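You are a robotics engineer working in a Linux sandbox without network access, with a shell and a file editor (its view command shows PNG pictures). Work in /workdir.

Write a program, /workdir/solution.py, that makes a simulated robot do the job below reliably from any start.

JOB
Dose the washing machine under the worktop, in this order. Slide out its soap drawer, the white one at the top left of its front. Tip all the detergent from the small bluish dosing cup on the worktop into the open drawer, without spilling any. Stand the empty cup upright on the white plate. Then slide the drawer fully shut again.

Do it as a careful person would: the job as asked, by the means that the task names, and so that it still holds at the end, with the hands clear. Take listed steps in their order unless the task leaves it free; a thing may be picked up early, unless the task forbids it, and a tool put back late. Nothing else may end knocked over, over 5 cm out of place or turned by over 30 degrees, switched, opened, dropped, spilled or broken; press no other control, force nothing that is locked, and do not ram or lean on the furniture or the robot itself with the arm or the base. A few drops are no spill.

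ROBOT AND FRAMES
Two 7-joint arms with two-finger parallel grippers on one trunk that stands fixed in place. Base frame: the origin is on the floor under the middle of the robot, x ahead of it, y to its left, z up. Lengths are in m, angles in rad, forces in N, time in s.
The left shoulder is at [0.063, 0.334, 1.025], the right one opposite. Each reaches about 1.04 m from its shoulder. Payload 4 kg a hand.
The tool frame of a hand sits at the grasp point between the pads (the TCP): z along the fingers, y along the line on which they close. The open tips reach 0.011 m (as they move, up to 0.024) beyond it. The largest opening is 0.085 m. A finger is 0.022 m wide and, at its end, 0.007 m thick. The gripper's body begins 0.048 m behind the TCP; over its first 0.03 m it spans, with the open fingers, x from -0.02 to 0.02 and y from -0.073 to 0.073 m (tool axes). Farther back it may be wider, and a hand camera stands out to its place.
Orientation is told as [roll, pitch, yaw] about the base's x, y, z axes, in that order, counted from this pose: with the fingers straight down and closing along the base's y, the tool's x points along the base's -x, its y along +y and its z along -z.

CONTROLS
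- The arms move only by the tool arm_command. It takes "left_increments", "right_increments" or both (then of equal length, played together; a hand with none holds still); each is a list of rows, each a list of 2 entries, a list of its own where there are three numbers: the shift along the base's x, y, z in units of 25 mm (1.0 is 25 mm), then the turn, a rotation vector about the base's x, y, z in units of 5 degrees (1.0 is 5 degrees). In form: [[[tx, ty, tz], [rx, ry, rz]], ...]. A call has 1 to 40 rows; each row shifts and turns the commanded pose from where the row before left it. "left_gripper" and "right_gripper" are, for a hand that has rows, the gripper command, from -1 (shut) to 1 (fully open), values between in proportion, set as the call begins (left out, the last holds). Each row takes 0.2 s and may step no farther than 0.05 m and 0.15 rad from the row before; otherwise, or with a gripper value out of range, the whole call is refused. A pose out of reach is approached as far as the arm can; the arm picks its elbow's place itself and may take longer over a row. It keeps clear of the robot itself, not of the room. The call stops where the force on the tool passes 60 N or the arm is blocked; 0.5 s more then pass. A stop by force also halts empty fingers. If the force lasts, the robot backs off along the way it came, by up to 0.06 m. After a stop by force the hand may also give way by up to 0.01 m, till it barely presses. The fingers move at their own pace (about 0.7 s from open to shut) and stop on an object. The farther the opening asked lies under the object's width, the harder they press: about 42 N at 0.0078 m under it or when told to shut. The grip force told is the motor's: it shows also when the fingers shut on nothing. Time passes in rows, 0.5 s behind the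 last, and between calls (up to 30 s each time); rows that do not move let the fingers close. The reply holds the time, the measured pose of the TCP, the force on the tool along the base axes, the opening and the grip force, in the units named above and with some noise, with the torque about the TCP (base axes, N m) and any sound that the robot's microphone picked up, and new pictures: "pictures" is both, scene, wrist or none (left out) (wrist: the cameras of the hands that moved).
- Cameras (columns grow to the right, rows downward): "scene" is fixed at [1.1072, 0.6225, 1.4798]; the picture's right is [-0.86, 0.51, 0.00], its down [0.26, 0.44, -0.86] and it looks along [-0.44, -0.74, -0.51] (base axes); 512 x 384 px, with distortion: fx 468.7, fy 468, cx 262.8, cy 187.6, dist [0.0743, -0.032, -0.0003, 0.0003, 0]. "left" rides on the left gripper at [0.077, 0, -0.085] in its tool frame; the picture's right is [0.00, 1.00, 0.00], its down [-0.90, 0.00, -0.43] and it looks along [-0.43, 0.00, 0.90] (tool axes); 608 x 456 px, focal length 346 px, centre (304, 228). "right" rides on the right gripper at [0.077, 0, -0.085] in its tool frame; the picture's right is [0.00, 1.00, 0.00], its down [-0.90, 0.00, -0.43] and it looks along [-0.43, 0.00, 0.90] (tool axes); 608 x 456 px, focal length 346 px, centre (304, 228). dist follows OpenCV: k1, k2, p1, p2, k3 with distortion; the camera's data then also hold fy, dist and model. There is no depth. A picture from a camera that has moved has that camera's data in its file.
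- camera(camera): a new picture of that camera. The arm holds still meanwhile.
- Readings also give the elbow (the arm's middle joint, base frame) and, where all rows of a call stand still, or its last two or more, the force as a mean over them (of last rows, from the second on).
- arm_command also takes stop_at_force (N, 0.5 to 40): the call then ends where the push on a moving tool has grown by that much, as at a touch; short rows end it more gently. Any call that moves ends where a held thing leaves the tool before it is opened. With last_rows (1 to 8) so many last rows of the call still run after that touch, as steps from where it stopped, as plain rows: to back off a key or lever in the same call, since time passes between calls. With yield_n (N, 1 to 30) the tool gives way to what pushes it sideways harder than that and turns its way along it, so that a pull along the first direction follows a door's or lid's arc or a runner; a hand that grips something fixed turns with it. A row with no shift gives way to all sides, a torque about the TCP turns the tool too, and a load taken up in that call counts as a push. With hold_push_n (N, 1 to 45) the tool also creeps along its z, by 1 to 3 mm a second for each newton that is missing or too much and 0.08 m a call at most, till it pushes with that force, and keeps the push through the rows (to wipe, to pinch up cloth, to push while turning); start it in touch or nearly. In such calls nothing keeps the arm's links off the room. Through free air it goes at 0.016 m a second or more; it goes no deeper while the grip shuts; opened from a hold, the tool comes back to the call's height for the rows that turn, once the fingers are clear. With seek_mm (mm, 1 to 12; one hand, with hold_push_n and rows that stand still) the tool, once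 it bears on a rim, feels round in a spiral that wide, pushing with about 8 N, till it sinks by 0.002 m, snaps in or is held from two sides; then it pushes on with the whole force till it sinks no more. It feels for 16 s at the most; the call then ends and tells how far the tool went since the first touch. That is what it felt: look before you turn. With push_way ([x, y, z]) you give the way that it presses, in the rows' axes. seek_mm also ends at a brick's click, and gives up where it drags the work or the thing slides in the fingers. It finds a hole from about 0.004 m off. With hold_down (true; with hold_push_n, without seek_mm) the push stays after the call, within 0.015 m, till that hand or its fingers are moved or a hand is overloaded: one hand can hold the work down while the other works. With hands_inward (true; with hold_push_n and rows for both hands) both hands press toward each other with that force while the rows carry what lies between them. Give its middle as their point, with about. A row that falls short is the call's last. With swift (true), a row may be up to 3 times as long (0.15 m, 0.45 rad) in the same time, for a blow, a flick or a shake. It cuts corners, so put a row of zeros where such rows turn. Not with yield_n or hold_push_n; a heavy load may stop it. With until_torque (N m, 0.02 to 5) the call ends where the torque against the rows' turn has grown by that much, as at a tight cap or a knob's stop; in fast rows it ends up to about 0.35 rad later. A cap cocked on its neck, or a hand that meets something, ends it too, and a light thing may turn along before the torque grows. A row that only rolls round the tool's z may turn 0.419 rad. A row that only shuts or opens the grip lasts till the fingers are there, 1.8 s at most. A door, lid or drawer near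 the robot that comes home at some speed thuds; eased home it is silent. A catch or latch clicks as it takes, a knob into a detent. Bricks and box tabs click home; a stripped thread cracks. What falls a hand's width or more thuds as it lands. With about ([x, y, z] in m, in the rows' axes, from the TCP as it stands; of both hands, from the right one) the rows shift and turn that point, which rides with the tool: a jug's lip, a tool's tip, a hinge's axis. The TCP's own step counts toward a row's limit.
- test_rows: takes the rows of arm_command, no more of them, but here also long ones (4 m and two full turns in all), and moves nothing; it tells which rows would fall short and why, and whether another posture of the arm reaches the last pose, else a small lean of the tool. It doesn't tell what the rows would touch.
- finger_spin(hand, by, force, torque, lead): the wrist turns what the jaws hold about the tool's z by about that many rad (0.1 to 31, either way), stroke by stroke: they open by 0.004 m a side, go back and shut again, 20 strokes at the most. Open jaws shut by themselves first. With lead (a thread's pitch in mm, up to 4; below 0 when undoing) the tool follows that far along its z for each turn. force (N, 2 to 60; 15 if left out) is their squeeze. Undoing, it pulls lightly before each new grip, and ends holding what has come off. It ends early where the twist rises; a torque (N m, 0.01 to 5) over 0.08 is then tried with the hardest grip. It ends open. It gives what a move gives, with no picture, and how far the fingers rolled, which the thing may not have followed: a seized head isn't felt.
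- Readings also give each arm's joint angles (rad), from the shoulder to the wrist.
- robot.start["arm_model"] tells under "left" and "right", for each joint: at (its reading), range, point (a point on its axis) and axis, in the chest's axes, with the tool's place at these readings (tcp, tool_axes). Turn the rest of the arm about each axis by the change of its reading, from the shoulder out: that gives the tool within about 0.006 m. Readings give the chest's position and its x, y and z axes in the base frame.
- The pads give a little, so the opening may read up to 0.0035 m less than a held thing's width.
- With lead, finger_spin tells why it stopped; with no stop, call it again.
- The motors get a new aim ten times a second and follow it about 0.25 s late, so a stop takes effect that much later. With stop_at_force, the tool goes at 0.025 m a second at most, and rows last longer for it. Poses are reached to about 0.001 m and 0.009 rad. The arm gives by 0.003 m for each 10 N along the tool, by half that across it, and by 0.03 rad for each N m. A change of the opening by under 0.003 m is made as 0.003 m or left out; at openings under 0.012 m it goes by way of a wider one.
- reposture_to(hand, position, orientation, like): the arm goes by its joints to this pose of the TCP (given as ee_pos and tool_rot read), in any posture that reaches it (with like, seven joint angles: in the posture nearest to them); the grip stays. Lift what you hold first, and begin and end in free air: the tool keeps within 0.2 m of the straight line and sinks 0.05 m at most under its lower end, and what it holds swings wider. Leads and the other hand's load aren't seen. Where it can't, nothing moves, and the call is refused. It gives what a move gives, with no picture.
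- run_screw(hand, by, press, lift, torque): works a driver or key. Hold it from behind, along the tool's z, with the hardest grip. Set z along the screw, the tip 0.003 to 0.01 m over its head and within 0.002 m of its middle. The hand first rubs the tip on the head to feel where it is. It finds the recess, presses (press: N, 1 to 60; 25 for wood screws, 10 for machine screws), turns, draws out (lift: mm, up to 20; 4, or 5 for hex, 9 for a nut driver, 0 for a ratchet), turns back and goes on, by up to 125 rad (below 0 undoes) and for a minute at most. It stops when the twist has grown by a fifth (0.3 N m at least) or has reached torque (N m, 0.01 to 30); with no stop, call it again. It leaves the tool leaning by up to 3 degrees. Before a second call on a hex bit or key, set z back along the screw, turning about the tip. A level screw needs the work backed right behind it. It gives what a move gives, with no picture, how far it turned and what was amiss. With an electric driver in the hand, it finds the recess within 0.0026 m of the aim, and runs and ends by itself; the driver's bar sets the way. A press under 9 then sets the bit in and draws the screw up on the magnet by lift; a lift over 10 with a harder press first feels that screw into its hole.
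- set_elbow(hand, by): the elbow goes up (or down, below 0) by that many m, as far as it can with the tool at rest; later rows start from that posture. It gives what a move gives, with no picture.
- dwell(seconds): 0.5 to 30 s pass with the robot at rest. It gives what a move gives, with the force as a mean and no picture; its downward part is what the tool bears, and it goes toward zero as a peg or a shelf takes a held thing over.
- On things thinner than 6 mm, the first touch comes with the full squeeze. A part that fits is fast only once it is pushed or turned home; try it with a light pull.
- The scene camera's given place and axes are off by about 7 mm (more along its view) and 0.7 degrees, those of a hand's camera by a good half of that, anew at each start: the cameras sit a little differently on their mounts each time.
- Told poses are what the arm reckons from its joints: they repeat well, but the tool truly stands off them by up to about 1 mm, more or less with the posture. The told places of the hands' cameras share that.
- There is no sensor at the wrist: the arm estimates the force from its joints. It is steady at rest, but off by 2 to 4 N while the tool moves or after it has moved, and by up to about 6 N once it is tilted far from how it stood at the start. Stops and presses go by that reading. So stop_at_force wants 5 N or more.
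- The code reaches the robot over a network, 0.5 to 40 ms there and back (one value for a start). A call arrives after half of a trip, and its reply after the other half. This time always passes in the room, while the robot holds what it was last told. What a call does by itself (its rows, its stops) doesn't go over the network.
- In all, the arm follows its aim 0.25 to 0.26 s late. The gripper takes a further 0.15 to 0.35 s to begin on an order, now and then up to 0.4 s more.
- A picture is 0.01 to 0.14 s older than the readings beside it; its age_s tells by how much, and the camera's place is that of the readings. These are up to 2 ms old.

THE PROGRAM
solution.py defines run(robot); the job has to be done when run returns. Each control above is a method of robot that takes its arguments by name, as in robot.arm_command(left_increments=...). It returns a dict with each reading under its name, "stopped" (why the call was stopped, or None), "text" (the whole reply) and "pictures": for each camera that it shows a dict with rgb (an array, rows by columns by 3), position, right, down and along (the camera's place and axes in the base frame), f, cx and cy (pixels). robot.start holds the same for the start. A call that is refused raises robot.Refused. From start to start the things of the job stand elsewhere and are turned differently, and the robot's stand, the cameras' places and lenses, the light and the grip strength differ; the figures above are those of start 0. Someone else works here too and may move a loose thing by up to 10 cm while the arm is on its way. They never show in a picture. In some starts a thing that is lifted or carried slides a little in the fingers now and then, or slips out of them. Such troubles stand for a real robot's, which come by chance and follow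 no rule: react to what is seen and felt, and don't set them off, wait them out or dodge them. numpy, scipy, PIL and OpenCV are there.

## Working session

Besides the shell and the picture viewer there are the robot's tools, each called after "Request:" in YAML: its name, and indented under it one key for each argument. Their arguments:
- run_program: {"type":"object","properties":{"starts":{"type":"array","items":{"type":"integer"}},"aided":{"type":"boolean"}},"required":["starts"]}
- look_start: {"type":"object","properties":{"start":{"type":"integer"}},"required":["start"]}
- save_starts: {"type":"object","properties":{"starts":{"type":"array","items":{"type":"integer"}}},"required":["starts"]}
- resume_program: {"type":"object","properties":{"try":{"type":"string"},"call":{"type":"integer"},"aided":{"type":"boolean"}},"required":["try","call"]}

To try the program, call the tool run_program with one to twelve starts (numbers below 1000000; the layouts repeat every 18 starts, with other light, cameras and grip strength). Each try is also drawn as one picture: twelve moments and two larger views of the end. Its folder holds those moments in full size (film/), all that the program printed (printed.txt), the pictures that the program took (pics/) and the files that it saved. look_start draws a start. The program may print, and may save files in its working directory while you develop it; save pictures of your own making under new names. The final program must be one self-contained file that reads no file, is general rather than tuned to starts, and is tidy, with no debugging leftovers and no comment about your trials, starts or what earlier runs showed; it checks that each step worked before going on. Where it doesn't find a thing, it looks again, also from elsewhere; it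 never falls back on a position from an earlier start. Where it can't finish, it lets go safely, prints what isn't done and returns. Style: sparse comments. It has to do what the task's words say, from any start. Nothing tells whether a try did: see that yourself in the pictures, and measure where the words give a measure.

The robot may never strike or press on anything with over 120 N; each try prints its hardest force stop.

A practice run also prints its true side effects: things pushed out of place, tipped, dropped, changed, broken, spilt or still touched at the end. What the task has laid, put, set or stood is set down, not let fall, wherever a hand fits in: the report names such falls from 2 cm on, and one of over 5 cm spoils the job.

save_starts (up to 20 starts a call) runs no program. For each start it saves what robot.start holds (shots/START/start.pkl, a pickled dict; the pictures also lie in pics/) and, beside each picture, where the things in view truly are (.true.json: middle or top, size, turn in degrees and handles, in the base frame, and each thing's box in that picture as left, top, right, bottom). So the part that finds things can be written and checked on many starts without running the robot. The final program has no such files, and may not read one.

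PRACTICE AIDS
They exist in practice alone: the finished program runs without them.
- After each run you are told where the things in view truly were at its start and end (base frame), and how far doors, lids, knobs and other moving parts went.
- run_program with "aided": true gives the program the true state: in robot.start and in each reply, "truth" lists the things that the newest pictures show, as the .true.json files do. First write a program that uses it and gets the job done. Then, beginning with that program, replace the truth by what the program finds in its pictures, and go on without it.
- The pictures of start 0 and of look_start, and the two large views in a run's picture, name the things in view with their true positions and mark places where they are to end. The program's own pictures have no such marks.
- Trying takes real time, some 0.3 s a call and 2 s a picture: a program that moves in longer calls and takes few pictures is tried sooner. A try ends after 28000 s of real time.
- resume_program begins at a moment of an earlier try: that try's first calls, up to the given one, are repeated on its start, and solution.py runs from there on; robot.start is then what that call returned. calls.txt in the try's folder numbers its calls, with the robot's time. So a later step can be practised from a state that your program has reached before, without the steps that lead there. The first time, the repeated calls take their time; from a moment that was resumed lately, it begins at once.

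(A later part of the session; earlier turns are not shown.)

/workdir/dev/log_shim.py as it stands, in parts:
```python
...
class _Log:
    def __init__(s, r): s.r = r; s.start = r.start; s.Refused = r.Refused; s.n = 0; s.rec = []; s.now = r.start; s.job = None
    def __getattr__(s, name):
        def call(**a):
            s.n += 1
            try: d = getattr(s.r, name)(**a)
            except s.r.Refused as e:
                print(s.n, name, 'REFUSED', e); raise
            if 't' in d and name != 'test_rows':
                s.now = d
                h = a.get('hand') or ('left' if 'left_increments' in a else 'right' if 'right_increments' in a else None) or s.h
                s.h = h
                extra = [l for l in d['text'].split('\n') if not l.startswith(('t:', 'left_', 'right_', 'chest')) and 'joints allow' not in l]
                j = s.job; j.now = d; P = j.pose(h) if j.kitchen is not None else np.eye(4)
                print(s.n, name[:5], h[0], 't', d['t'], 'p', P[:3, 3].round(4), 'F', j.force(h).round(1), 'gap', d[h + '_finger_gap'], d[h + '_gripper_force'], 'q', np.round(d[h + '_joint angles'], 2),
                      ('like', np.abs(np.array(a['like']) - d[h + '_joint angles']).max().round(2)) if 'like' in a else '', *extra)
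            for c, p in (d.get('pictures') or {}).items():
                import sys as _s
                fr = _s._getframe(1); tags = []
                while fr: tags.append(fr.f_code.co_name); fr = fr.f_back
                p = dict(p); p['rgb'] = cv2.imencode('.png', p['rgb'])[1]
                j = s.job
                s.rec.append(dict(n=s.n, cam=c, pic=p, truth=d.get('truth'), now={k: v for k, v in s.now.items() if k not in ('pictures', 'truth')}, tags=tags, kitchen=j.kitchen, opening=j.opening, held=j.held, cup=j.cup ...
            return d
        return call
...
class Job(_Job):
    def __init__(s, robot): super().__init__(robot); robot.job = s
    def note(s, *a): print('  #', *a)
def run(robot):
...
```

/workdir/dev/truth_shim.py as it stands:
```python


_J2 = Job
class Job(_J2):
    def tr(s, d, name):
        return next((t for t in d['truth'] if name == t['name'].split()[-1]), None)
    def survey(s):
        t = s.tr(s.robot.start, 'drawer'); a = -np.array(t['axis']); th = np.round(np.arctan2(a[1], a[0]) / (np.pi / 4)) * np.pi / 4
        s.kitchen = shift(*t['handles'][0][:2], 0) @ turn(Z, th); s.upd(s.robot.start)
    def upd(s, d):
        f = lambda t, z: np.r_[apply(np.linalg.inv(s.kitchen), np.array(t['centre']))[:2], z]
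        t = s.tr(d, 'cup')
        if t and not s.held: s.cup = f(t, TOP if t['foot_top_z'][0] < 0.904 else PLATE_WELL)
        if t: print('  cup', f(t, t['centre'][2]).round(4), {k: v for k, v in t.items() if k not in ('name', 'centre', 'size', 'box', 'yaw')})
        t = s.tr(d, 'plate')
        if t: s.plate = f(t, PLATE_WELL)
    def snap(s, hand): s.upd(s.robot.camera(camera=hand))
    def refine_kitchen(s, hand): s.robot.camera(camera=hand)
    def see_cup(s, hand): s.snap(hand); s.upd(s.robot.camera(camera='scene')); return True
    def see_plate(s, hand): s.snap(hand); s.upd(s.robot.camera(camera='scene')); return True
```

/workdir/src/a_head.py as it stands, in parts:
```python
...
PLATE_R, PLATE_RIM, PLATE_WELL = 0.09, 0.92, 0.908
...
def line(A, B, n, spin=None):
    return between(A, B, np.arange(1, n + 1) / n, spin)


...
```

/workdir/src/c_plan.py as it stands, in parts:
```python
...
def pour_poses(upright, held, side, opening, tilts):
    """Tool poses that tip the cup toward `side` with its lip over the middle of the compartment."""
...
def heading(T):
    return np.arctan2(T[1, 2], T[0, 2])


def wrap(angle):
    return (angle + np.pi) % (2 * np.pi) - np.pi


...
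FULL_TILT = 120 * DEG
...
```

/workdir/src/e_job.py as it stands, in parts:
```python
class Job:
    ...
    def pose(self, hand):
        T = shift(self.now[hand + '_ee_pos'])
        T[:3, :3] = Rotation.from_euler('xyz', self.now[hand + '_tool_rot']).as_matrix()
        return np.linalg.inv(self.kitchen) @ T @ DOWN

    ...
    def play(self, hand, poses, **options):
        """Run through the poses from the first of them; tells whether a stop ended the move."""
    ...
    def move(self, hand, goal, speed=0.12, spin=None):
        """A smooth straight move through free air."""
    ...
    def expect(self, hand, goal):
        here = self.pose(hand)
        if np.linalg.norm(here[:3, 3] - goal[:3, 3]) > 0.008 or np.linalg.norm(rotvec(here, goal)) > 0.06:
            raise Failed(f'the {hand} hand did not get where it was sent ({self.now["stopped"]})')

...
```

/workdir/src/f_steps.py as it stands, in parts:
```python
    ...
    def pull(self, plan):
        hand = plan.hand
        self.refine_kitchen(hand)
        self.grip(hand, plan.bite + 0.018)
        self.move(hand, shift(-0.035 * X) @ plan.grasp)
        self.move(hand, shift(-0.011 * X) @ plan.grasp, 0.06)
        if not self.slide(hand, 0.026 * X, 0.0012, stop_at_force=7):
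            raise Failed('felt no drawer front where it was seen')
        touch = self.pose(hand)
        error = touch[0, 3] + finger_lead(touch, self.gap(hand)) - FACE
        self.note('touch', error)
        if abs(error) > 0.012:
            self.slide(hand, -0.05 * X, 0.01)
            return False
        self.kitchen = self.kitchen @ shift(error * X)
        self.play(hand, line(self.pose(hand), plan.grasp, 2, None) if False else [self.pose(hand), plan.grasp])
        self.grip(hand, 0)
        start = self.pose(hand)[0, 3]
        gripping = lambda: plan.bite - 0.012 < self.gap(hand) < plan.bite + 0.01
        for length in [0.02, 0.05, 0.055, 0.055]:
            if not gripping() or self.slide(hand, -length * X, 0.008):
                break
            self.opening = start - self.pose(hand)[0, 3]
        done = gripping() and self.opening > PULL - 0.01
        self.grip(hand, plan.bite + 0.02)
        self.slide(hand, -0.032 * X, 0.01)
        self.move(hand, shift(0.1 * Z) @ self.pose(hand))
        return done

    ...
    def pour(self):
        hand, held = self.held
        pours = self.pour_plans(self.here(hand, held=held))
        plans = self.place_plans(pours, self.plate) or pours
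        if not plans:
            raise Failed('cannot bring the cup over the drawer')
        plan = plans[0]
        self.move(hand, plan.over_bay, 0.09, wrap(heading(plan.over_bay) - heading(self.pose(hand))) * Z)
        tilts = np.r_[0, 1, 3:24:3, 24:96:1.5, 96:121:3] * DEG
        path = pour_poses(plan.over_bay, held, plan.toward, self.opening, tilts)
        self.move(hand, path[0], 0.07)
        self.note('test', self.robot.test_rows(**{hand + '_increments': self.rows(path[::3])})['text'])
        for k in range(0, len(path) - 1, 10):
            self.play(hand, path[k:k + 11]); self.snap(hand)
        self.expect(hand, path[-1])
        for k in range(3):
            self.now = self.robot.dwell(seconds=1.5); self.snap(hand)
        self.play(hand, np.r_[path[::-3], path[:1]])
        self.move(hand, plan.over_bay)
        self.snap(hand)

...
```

View /workdir/view/a.png

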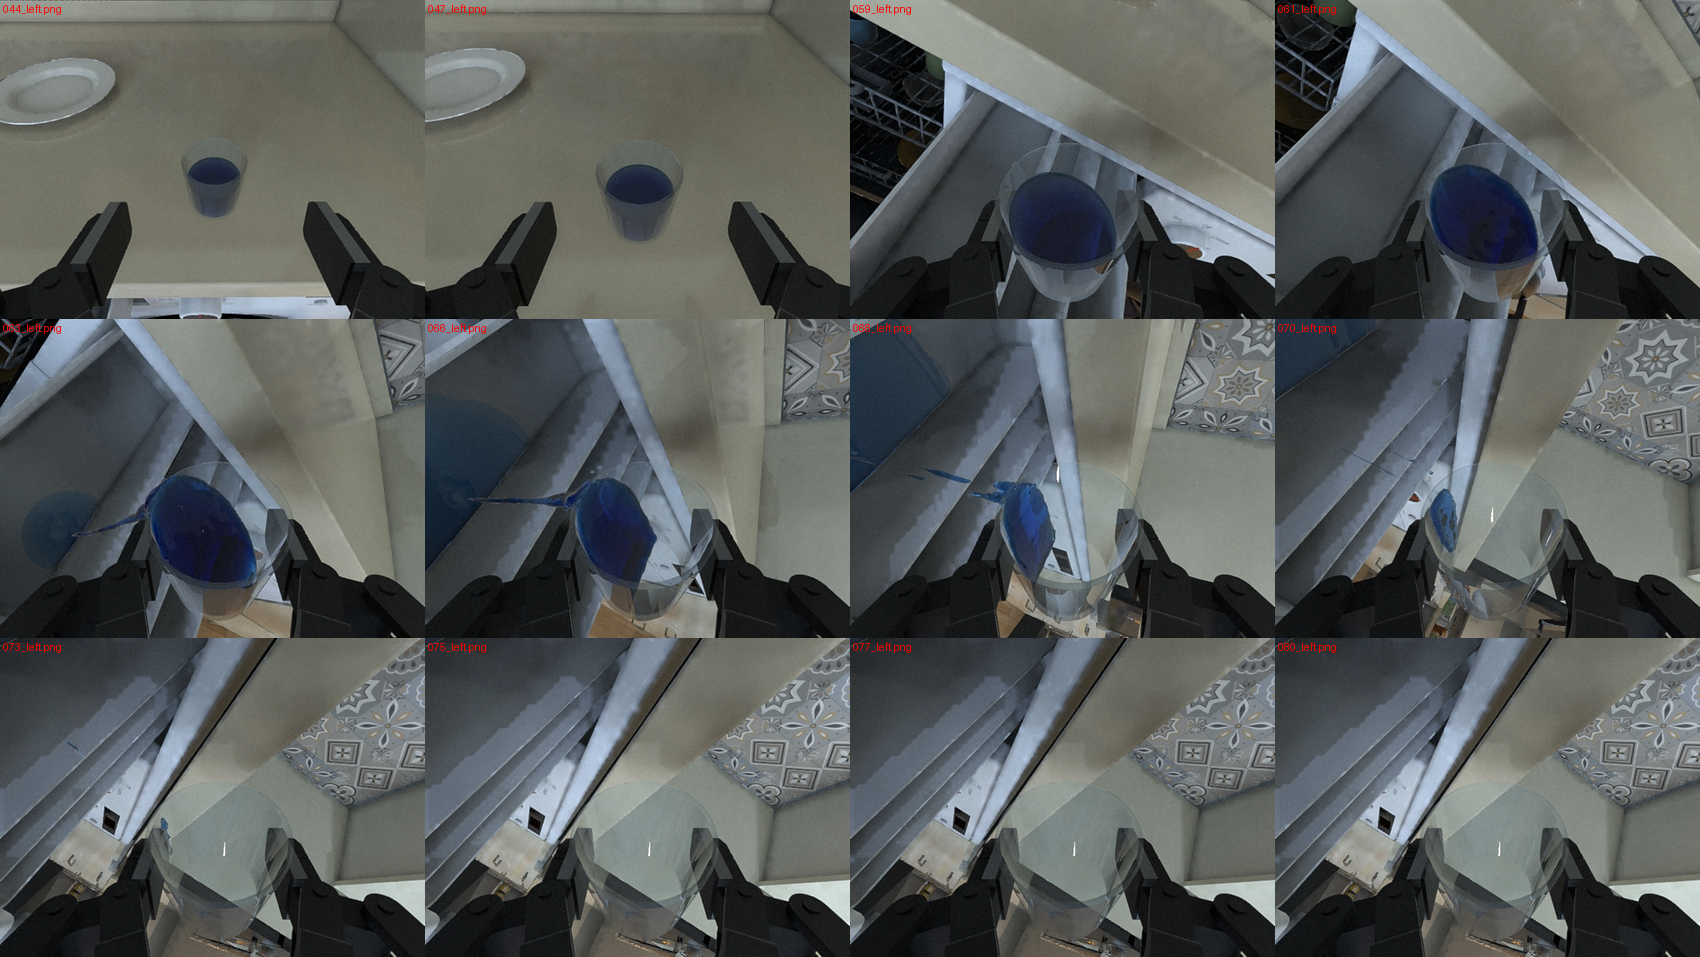

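View /workdir/runs/007_start11/film.png

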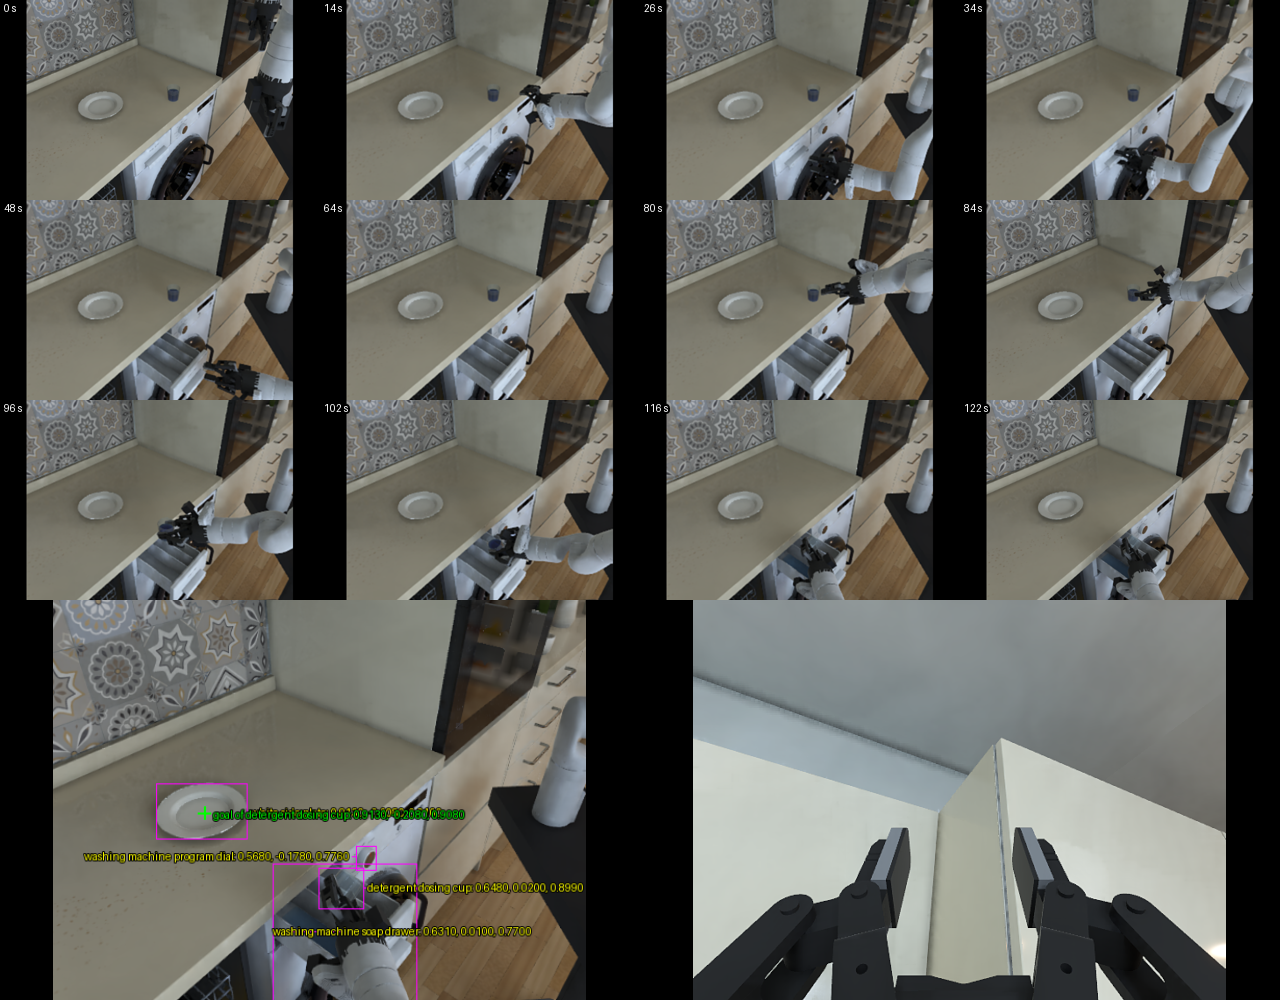

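```bash
cd /workdir && python3 - <<'E'
import re
p='src/f_steps.py'; s=open(p).read()
old=s[s.index("        self.note('test'"):s.index("        self.move(hand, plan.over_bay)\n        self.snap(hand)")]
new='''        self.play(hand, path)
        self.expect(hand, path[-1])
        self.now = self.robot.dwell(seconds=2); self.snap(hand)
        self.play(hand, pour_poses(plan.over_bay, held, plan.toward, self.opening, np.linspace(FULL_TILT, 0, 21)))
'''
s=s.replace(old,new)
s=s.replace("self.play(hand, line(self.pose(hand), plan.grasp, 2, None) if False else [self.pose(hand), plan.grasp])","self.play(hand, [self.pose(hand), plan.grasp])")
s=s.replace("        plan = plans[0]\n        self.move(hand, plan.over_bay, 0.09, wrap(heading(plan.over_bay) - heading(self.pose(hand))) * Z)\n","        plan = plans[0]\n        self.snap(hand)\n        self.move(hand, plan.over_bay, 0.09, wrap(heading(plan.over_bay) - heading(self.pose(hand))) * Z)\n        self.snap(hand)\n")
open(p,'w').write(s)
E
cat > dev/build_aided.sh <<'E'
cd /workdir; cat src/a_head.py src/b_arm.py src/c_plan.py src/e_job.py src/f_steps.py dev/log_shim.py dev/truth_shim.py > solution.py
E
sh dev/build_aided.sh; sed -i 's/print(s.n, name\[:5\]/s.out(s.n, name[:5]/; s/print(s.n, name, .REFUSED., e)/s.out(s.n, name, "REFUSED", e)/' dev/log_shim.py
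python3 - <<'E'
p='/workdir/dev/log_shim.py'; s=open(p).read()
s=s.replace("    def __getattr__(s, name):","    def out(s, *a): print(*a, file=open('log.txt', 'a'))\n    def __getattr__(s, name):")
s=s.replace("def note(s, *a): print('  #', *a)","def note(s, *a): s.robot.out('  #', *a)")
open(p,'w').write(s)
p='/workdir/dev/truth_shim.py'; s=open(p).read()
s=s.replace("if t: print('  cup'","if t: s.note('  cup'")
s=s.replace("if t: s.plate = f(t, PLATE_WELL)","if t: s.plate = f(t, PLATE_WELL); s.note('  plate', s.plate.round(4))")
open(p,'w').write(s)
E
sh dev/build_aided.sh; python3 -c "import ast;ast.parse(open('solution.py').read())"; nproc
```

```text
2
```

Request:
run_program:
  starts: [11,2,3,4,9,10]
  aided: true

```text
start 11: the program ran to its end; ended at 127 s after 54 calls; force stops 0; side effects: dosing cup is still touched; picture: runs/008_start11/film.png
truly, at the start (base frame, m): washing machine soap drawer middle [0.758, -0.117, 0.77], slid to 0.0 (shut 0.0, open 0.2); detergent dosing cup middle [0.609, -0.242, 0.93], turned 33.0 degrees; white side plate middle [0.913, -0.208, 0.91], turned -4.0 degrees; dishwasher start key middle [0.635, 0.278, 0.75], slid to -0.0 (shut 0.0, open 0.003)
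truly, at the end (base frame, m): washing machine soap drawer middle [0.628, 0.013, 0.77], slid to 0.1843 (shut 0.0, open 0.2); detergent dosing cup middle [0.676, 0.053, 0.978], turned 41.0 degrees; washing machine soap drawer inside top [0.675, 0.028, 0.741], turned -135.0 degrees; white side plate middle [0.913, -0.208, 0.91], turned -4.0 degrees; oven door middle [0.147, -0.628, 1.108], turned to -0.0 degrees (shut 0.0, open 88.0); oven temperature dial middle [0.006, -0.728, 1.395], turned to 0.0 degrees (shut 0.0, open 260.0); washing machine program dial middle [0.568, -0.178, 0.776], turned to -0.0 degrees (shut 0.0, open 315.0); oven mode dial middle [0.246, -0.487, 1.395], turned to 0.0 degrees (shut 0.0, open 270.0)
truly, parts that move: washing machine soap drawer slides from 0 (shut) to 200 (open) mm: 0 at the start, 0 to 184.3 on the way, 184.3 at the end; dishwasher start key slides from 0 (shut) to 3 (open) mm: -0 at the start, -0 to -0 on the way, -0 at the end; washing machine program dial turns from 0 (shut) to 315 (open) degrees: -0 at the start, -0 to -0 on the way, -0 at the end; washing machine power button slides from 0 (shut) to 2 (open) mm: -0 at the start, -0 to -0 on the way, -0 at the end; washing machine start button slides from 0 (shut) to 2 (open) mm: -0 at the start, -0 to -0 on the way, -0 at the end; dishwasher programme key slides from 0 (shut) to 3 (open) mm: -0 at the start, -0 to -0 on the way, -0 at the end; washing machine door turns from 0 (shut) to 130 (open) degrees: 0 at the start, 0 to 0 on the way, 0 at the end; oven door turns from 0 (shut) to 88 (open) degrees: -0 at the start, -0 to -0 on the way, -0 at the end
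Stopped: the left hand did not get where it was sent (None). Not done: pour the detergent, stand the cup on the plate, shut the drawer.

start 2: the program ran to its end; ended at 154 s after 70 calls; force stops 0; side effects: none; picture: runs/008_start2/film.png
truly, at the start (base frame, m): washing machine soap drawer middle [0.669, 0.403, 0.77], slid to 0.0 (shut 0.0, open 0.2); detergent dosing cup middle [0.647, 0.174, 0.93], turned -156.0 degrees; white side plate middle [0.717, 0.764, 0.91], turned 133.0 degrees; washing machine power button middle [0.586, 0.072, 0.76], slid to -0.0 (shut 0.0, open 0.002); dishwasher start key middle [0.303, 0.595, 0.75], slid to -0.0 (shut 0.0, open 0.003); washing machine start button middle [0.586, -0.033, 0.76], slid to -0.0 (shut 0.0, open 0.002); washing machine program dial middle [0.578, 0.225, 0.776], turned to -0.0 degrees (shut 0.0, open 315.0); dishwasher programme key middle [0.303, 0.665, 0.75], slid to -0.0 (shut 0.0, open 0.003)
truly, at the end (base frame, m): washing machine soap drawer middle [0.669, 0.403, 0.77], slid to -0.0 (shut 0.0, open 0.2); detergent dosing cup middle [0.717, 0.763, 0.935], turned -112.0 degrees; white side plate middle [0.717, 0.764, 0.91], turned 133.0 degrees; dishwasher start key middle [0.303, 0.595, 0.75], slid to -0.0 (shut 0.0, open 0.003); dishwasher programme key middle [0.303, 0.665, 0.75], slid to -0.0 (shut 0.0, open 0.003); washing machine door middle [0.585, 0.218, 0.442], turned to 0.0 degrees (shut 0.0, open 130.0); right moth orchid middle [1.046, 0.806, 1.165], turned -90.0 degrees
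truly, parts that move: washing machine soap drawer slides from 0 (shut) to 200 (open) mm: 0 at the start, 0 to 181.5 on the way, -0 at the end; washing machine power button slides from 0 (shut) to 2 (open) mm: -0 at the start, -0 to -0 on the way, -0 at the end; dishwasher start key slides from 0 (shut) to 3 (open) mm: -0 at the start, -0 to -0 on the way, -0 at the end; washing machine start button slides from 0 (shut) to 2 (open) mm: -0 at the start, -0 to -0 on the way, -0 at the end; washing machine program dial turns from 0 (shut) to 315 (open) degrees: -0 at the start, -0 to -0 on the way, -0 at the end; dishwasher programme key slides from 0 (shut) to 3 (open) mm: -0 at the start, -0 to -0 on the way, -0 at the end; washing machine door turns from 0 (shut) to 130 (open) degrees: 0 at the start, 0 to 0 on the way, 0 at the end; oven door turns from 0 (shut) to 88 (open) degrees: -0 at the start, -0 to -0 on the way, -0 at the end

start 3: the program ran to its end; ended at 96 s after 48 calls; force stops 0; side effects: dosing cup is still touched; picture: runs/008_start3/film.png
truly, at the start (base frame, m): washing machine soap drawer middle [0.669, 0.103, 0.77], slid to 0.0 (shut 0.0, open 0.2); detergent dosing cup middle [0.619, -0.239, 0.93], turned -129.0 degrees; white side plate middle [0.83, 0.299, 0.91], turned -21.0 degrees; washing machine program dial middle [0.578, -0.075, 0.776], turned to -0.0 degrees (shut 0.0, open 315.0); washing machine power button middle [0.586, -0.228, 0.76], slid to -0.0 (shut 0.0, open 0.002); dishwasher start key middle [0.303, 0.296, 0.75], slid to -0.0 (shut 0.0, open 0.003); dishwasher programme key middle [0.303, 0.365, 0.75], slid to -0.0 (shut 0.0, open 0.003); washing machine start button middle [0.586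, -0.332, 0.76], slid to -0.0 (shut 0.0, open 0.002)
truly, at the end (base frame, m): washing machine soap drawer middle [0.519, 0.103, 0.77], slid to 0.1501 (shut 0.0, open 0.2); detergent dosing cup middle [0.509, 0.123, 0.969], turned -58.0 degrees; washing machine soap drawer inside top [0.542, 0.147, 0.741], turned -90.0 degrees; white side plate middle [0.83, 0.299, 0.91], turned -21.0 degrees; washing machine program dial middle [0.578, -0.075, 0.776], turned to -0.0 degrees (shut 0.0, open 315.0); dishwasher start key middle [0.303, 0.296, 0.75], slid to -0.0 (shut 0.0, open 0.003); dishwasher programme key middle [0.303, 0.365, 0.75], slid to -0.0 (shut 0.0, open 0.003); washing machine power button middle [0.586, -0.228, 0.76], slid to -0.0 (shut 0.0, open 0.002)
truly, parts that move: washing machine soap drawer slides from 0 (shut) to 200 (open) mm: 0 at the start, 0 to 180 on the way, 150.1 at the end; washing machine program dial turns from 0 (shut) to 315 (open) degrees: -0 at the start, -0 to -0 on the way, -0 at the end; washing machine power button slides from 0 (shut) to 2 (open) mm: -0 at the start, -0 to -0 on the way, -0 at the end; dishwasher start key slides from 0 (shut) to 3 (open) mm: -0 at the start, -0 to -0 on the way, -0 at the end; dishwasher programme key slides from 0 (shut) to 3 (open) mm: -0 at the start, -0 to -0 on the way, -0 at the end; washing machine start button slides from 0 (shut) to 2 (open) mm: -0 at the start, -0 to -0 on the way, -0 at the end; washing machine door turns from 0 (shut) to 130 (open) degrees: 0 at the start, 0 to 0 on the way, 0 at the end
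Stopped: the right hand did not get where it was sent (None). Not done: pour the detergent, stand the cup on the plate, shut the drawer.

start 4: the program ran to its end; ended at 162 s after 72 calls; force stops 0; side effects: none; picture: runs/008_start4/film.png
truly, at the start (base frame, m): washing machine soap drawer middle [0.758, -0.188, 0.77], slid to 0.0 (shut 0.0, open 0.2); detergent dosing cup middle [0.729, -0.464, 0.93], turned 18.0 degrees; white side plate middle [0.918, -0.089, 0.91], turned 28.0 degrees
truly, at the end (base frame, m): washing machine soap drawer middle [0.758, -0.188, 0.77], slid to -0.0 (shut 0.0, open 0.2); detergent dosing cup middle [0.919, -0.09, 0.935], turned 52.0 degrees; white side plate middle [0.918, -0.089, 0.91], turned 28.0 degrees; washing machine program dial middle [0.568, -0.249, 0.776], turned to -0.0 degrees (shut 0.0, open 315.0); dishwasher start key middle [0.635, 0.207, 0.75], slid to -0.0 (shut 0.0, open 0.003); dishwasher programme key middle [0.685, 0.257, 0.75], slid to -0.0 (shut 0.0, open 0.003); washing machine power button middle [0.466, -0.363, 0.76], slid to -0.0 (shut 0.0, open 0.002); washing machine door middle [0.568, -0.26, 0.442], turned to 0.0 degrees (shut 0.0, open 130.0)
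truly, parts that move: washing machine soap drawer slides from 0 (shut) to 200 (open) mm: 0 at the start, 0 to 180.6 on the way, -0 at the end; washing machine program dial turns from 0 (shut) to 315 (open) degrees: -0 at the start, -0 to -0 on the way, -0 at the end; dishwasher start key slides from 0 (shut) to 3 (open) mm: -0 at the start, -0 to -0 on the way, -0 at the end; washing machine power button slides from 0 (shut) to 2 (open) mm: -0 at the start, -0 to -0 on the way, -0 at the end; dishwasher programme key slides from 0 (shut) to 3 (open) mm: -0 at the start, -0 to -0 on the way, -0 at the end; washing machine door turns from 0 (shut) to 130 (open) degrees: 0 at the start, 0 to 0 on the way, 0 at the end

start 9: the program ran to its end; ended at 112 s after 49 calls; force stops 0; side effects: dosing cup is still touched; picture: runs/008_start9/film.png
truly, at the start (base frame, m): washing machine soap drawer middle [0.546, -0.329, 0.77], slid to 0.0 (shut 0.0, open 0.2); detergent dosing cup middle [0.651, -0.481, 0.93], turned 112.0 degrees; white side plate middle [0.95, -0.101, 0.91], turned -8.0 degrees; washing machine program dial middle [0.356, -0.391, 0.776], turned to -0.0 degrees (shut 0.0, open 315.0); dishwasher programme key middle [0.472, 0.115, 0.75], slid to -0.0 (shut 0.0, open 0.003); dishwasher start key middle [0.423, 0.066, 0.75], slid to -0.0 (shut 0.0, open 0.003)
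truly, at the end (base frame, m): washing machine soap drawer middle [0.418, -0.201, 0.77], slid to 0.1817 (shut 0.0, open 0.2); detergent dosing cup middle [0.473, -0.161, 0.976], turned 130.0 degrees; white side plate middle [0.95, -0.101, 0.91], turned -8.0 degrees; dishwasher start key middle [0.423, 0.066, 0.75], slid to -0.0 (shut 0.0, open 0.003); washing machine program dial middle [0.356, -0.391, 0.776], turned to -0.0 degrees (shut 0.0, open 315.0); dishwasher programme key middle [0.472, 0.115, 0.75], slid to -0.0 (shut 0.0, open 0.003)
truly, parts that move: washing machine soap drawer slides from 0 (shut) to 200 (open) mm: 0 at the start, 0 to 181.7 on the way, 181.7 at the end; washing machine program dial turns from 0 (shut) to 315 (open) degrees: -0 at the start, -0 to -0 on the way, -0 at the end; dishwasher programme key slides from 0 (shut) to 3 (open) mm: -0 at the start, -0 to -0 on the way, -0 at the end; dishwasher start key slides from 0 (shut) to 3 (open) mm: -0 at the start, -0 to -0 on the way, -0 at the end; washing machine power button slides from 0 (shut) to 2 (open) mm: -0 at the start, -0 to -0 on the way, -0 at the end; washing machine door turns from 0 (shut) to 130 (open) degrees: 0 at the start, 0 to 0 on the way, 0 at the end; washing machine start button slides from 0 (shut) to 2 (open) mm: -0 at the start, -0 to -0 on the way, -0 at the end
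Stopped: the left hand did not get where it was sent (None). Not done: pour the detergent, stand the cup on the plate, shut the drawer.

start 10: the program ran to its end; ended at 98 s after 47 calls; force stops 0; side effects: dosing cup is still touched; picture: runs/008_start10/film.png
truly, at the start (base frame, m): washing machine soap drawer middle [0.723, -0.153, 0.77], slid to 0.0 (shut 0.0, open 0.2); detergent dosing cup middle [0.727, -0.124, 0.93], turned -50.0 degrees; white side plate middle [1.012, -0.011, 0.91], turned -102.0 degrees
truly, at the end (base frame, m): washing machine soap drawer middle [0.597, -0.027, 0.77], slid to 0.1782 (shut 0.0, open 0.2); detergent dosing cup middle [0.646, 0.021, 0.975], turned -48.0 degrees; white side plate middle [1.012, -0.011, 0.91], turned -102.0 degrees; dishwasher start key middle [0.6, 0.242, 0.75], slid to -0.0 (shut 0.0, open 0.003); washing machine program dial middle [0.532, -0.214, 0.776], turned to -0.0 degrees (shut 0.0, open 315.0); dishwasher programme key middle [0.649, 0.292, 0.75], slid to -0.0 (shut 0.0, open 0.003); oven mode dial middle [0.211, -0.523, 1.395], turned to 0.0 degrees (shut 0.0, open 270.0)
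truly, parts that move: washing machine soap drawer slides from 0 (shut) to 200 (open) mm: 0 at the start, 0 to 179.9 on the way, 178.2 at the end; washing machine program dial turns from 0 (shut) to 315 (open) degrees: -0 at the start, -0 to -0 on the way, -0 at the end; washing machine power button slides from 0 (shut) to 2 (open) mm: -0 at the start, -0 to -0 on the way, -0 at the end; washing machine start button slides from 0 (shut) to 2 (open) mm: -0 at the start, -0 to -0 on the way, -0 at the end; dishwasher start key slides from 0 (shut) to 3 (open) mm: -0 at the start, -0 to -0 on the way, -0 at the end; dishwasher programme key slides from 0 (shut) to 3 (open) mm: -0 at the start, -0 to -0 on the way, -0 at the end; washing machine door turns from 0 (shut) to 130 (open) degrees: 0 at the start, 0 to 0 on the way, 0 at the end; oven mode dial turns from 0 (shut) to 270 (open) degrees: 0 at the start, 0 to 0 on the way, 0 at the end
Stopped: the left hand did not get where it was sent (None). Not done: pour the detergent, stand the cup on the plate, shut the drawer.
```

```bash
cd /workdir; for s in 11 3 9 10; do echo == $s; tail -9 runs/008_start$s/log.txt | cut -c1-330; done
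```

```text
== 11
  #   plate [0.2792 0.041  0.908 ]
48 arm_c l t 102.7 p [-0.0758 -0.0014  0.8778] F [0.5 4.7 1.5] gap 0.0496 15.7 q [ 0.17  0.92 -0.46  2.12 -0.09 -1.03  0.4 ] 
49 arm_c l t 111.2 p [-0.0767 -0.0046  0.8802] F [1.1 5.4 1.6] gap 0.0496 14.9 q [-0.49  1.26 -1.14  1.76  0.09  0.02 -0.13] 
50 arm_c l t 116.8 p [-0.0735  0.0218  0.8986] F [1.1 4.7 0.9] gap 0.0496 15.6 q [-0.56  1.62 -1.31  1.42 -0.19  0.58 -0.32] 
51 dwell l t 119.3 p [-0.0735  0.0215  0.8985] F [1.1 4.6 0.8] gap 0.0496 15.3 q [-0.56  1.62 -1.31  1.42 -0.19  0.58 -0.32] 
  #   cup [-0.0709  0.0148  0.901 ] {'tilt': 120, 'foot_top_z': [0.861, 0.94]}
  #   plate [0.2792 0.041  0.908 ]
53 arm_c l t 123.8 p [-0.0726 -0.0212  0.848 ] F [ -0.8 -14.8  16.8] gap 0.0512 19.1 q [ 0.17  1.02 -0.48  2.11 -0.04 -1.12  0.4 ] 
54 arm_c l t 126.7 p [-0.0747  0.0595  0.9826] F [0.1 2.3 0.1] gap 0.0496 18.8 q [ 0.03  0.65 -0.48  2.02 -0.1  -0.64  0.39] 
== 3
  #   plate [0.2663 0.192  0.908 ]
42 arm_c r t 72.8 p [-0.0948  0.072   0.8768] F [-0.3 -1.1  1.1] gap 0.0541 23.3 q [ 1.45  0.92  0.26  1.84 -1.23 -0.83  0.31] 
43 arm_c r t 81.3 p [-0.0966  0.0733  0.8798] F [-0.4 -1.9  0.6] gap 0.0541 22.9 q [ 0.62  0.83 -0.38  2.09 -0.13 -0.86 -1.02] 
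44 arm_c r t 86.8 p [-0.0802  0.0532  0.8976] F [ 1.  -1.8  1.7] gap 0.0541 22.9 q [ 0.08  1.23 -0.74  2.08  0.58 -1.06 -1.61] 
45 dwell r t 89.3 p [-0.0806  0.053   0.8973] F [ 1.1 -1.8  1.8] gap 0.0541 23.1 q [ 0.08  1.23 -0.74  2.08  0.58 -1.07 -1.61] 
  #   cup [-0.0847  0.066   0.904 ] {'tilt': 122, 'foot_top_z': [0.86, 0.949]}
  #   plate [0.2663 0.192  0.908 ]
47 arm_c r t 93.8 p [-0.1016  0.0959  0.8526] F [-1.9 28.2 17.5] gap 0.0536 21.2 q [ 1.46  1.    0.25  1.81 -1.16 -0.87  0.18] 
48 arm_c r t 96.5 p [-0.0641  0.0144  0.9768] F [0.2 1.3 1. ] gap 0.0512 18.6 q [ 1.41  0.65  0.33  1.94 -1.31 -0.73  0.58] 
== 9
  #   plate [0.2283 0.4426 0.908 ]
43 arm_c l t 88.3 p [-0.0758 -0.0007  0.8778] F [ 1.3  2.7 -3. ] gap 0.0508 17.6 q [ 1.29  0.87  0.02  2.01 -0.86 -1.    0.2 ] 
44 arm_c l t 96.8 p [-0.0752 -0.0042  0.8803] F [ 0.6  1.9 -1.3] gap 0.0502 18.1 q [ 0.38  0.92 -0.66  2.09  0.08 -0.74 -0.82] 
45 arm_c l t 102.3 p [-0.0724  0.0215  0.8984] F [ 2.7 -1.4 -3.6] gap 0.0502 17.4 q [-0.15  1.54 -1.18  1.97  0.65 -0.47 -1.25] 
46 dwell l t 104.9 p [-0.0724  0.0214  0.8982] F [ 2.9 -1.5 -3.7] gap 0.0502 17.4 q [-0.15  1.54 -1.18  1.97  0.65 -0.47 -1.25] 
  #   cup [-0.068   0.0148  0.901 ] {'tilt': 122, 'foot_top_z': [0.861, 0.94]}
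  #   plate [0.2283 0.4426 0.908 ]
48 arm_c l t 109.4 p [-0.0748 -0.0252  0.8484] F [ -0.3 -20.8  13.9] gap 0.0502 18.4 q [ 1.31  0.96 -0.    1.99 -0.81 -1.06  0.12] 
49 arm_c l t 112.1 p [-0.071   0.063   0.9818] F [ 0.4  0.8 -2.4] gap 0.0495 18.8 q [ 1.23  0.59  0.1   2.04 -0.92 -0.77  0.44] 
== 10
  #   plate [0.2087 0.2998 0.908 ]
41 arm_c l t 73.9 p [-0.0753 -0.0013  0.8771] F [ 0.6 -1.3 -0.7] gap 0.0505 16.8 q [ 0.31  0.91 -0.43  2.15 -0.2  -1.11  0.38] 
42 arm_c l t 82.4 p [-0.076  -0.004   0.8797] F [ 0.8  1.3 -1. ] gap 0.0505 16.1 q [-0.42  1.24 -1.12  1.86  0.13 -0.13 -0.21] 
43 arm_c l t 88.0 p [-0.0725  0.0222  0.8971] F [ 0.4 -2.1 -0.6] gap 0.0505 16.2 q [-0.56  1.67 -1.37  1.56 -0.1   0.4  -0.37] 
44 dwell l t 90.5 p [-0.0728  0.0222  0.8969] F [ 0.2 -1.5 -0.5] gap 0.0505 15.7 q [-0.56  1.67 -1.36  1.56 -0.1   0.4  -0.37] 
  #   cup [-0.0699  0.017   0.898 ] {'tilt': 120, 'foot_top_z': [0.858, 0.939]}
  #   plate [0.2087 0.2998 0.908 ]
46 arm_c l t 95.1 p [-0.0714 -0.0259  0.8477] F [  0.4 -24.5  18.3] gap 0.0498 16.4 q [ 0.33  1.01 -0.44  2.14 -0.14 -1.2   0.36] 
47 arm_c l t 98.0 p [-0.0752  0.0639  0.9814] F [ 1.4 -2.5 -1.7] gap 0.0505 16.7 q [ 0.17  0.63 -0.44  2.08 -0.22 -0.74  0.41] 
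```

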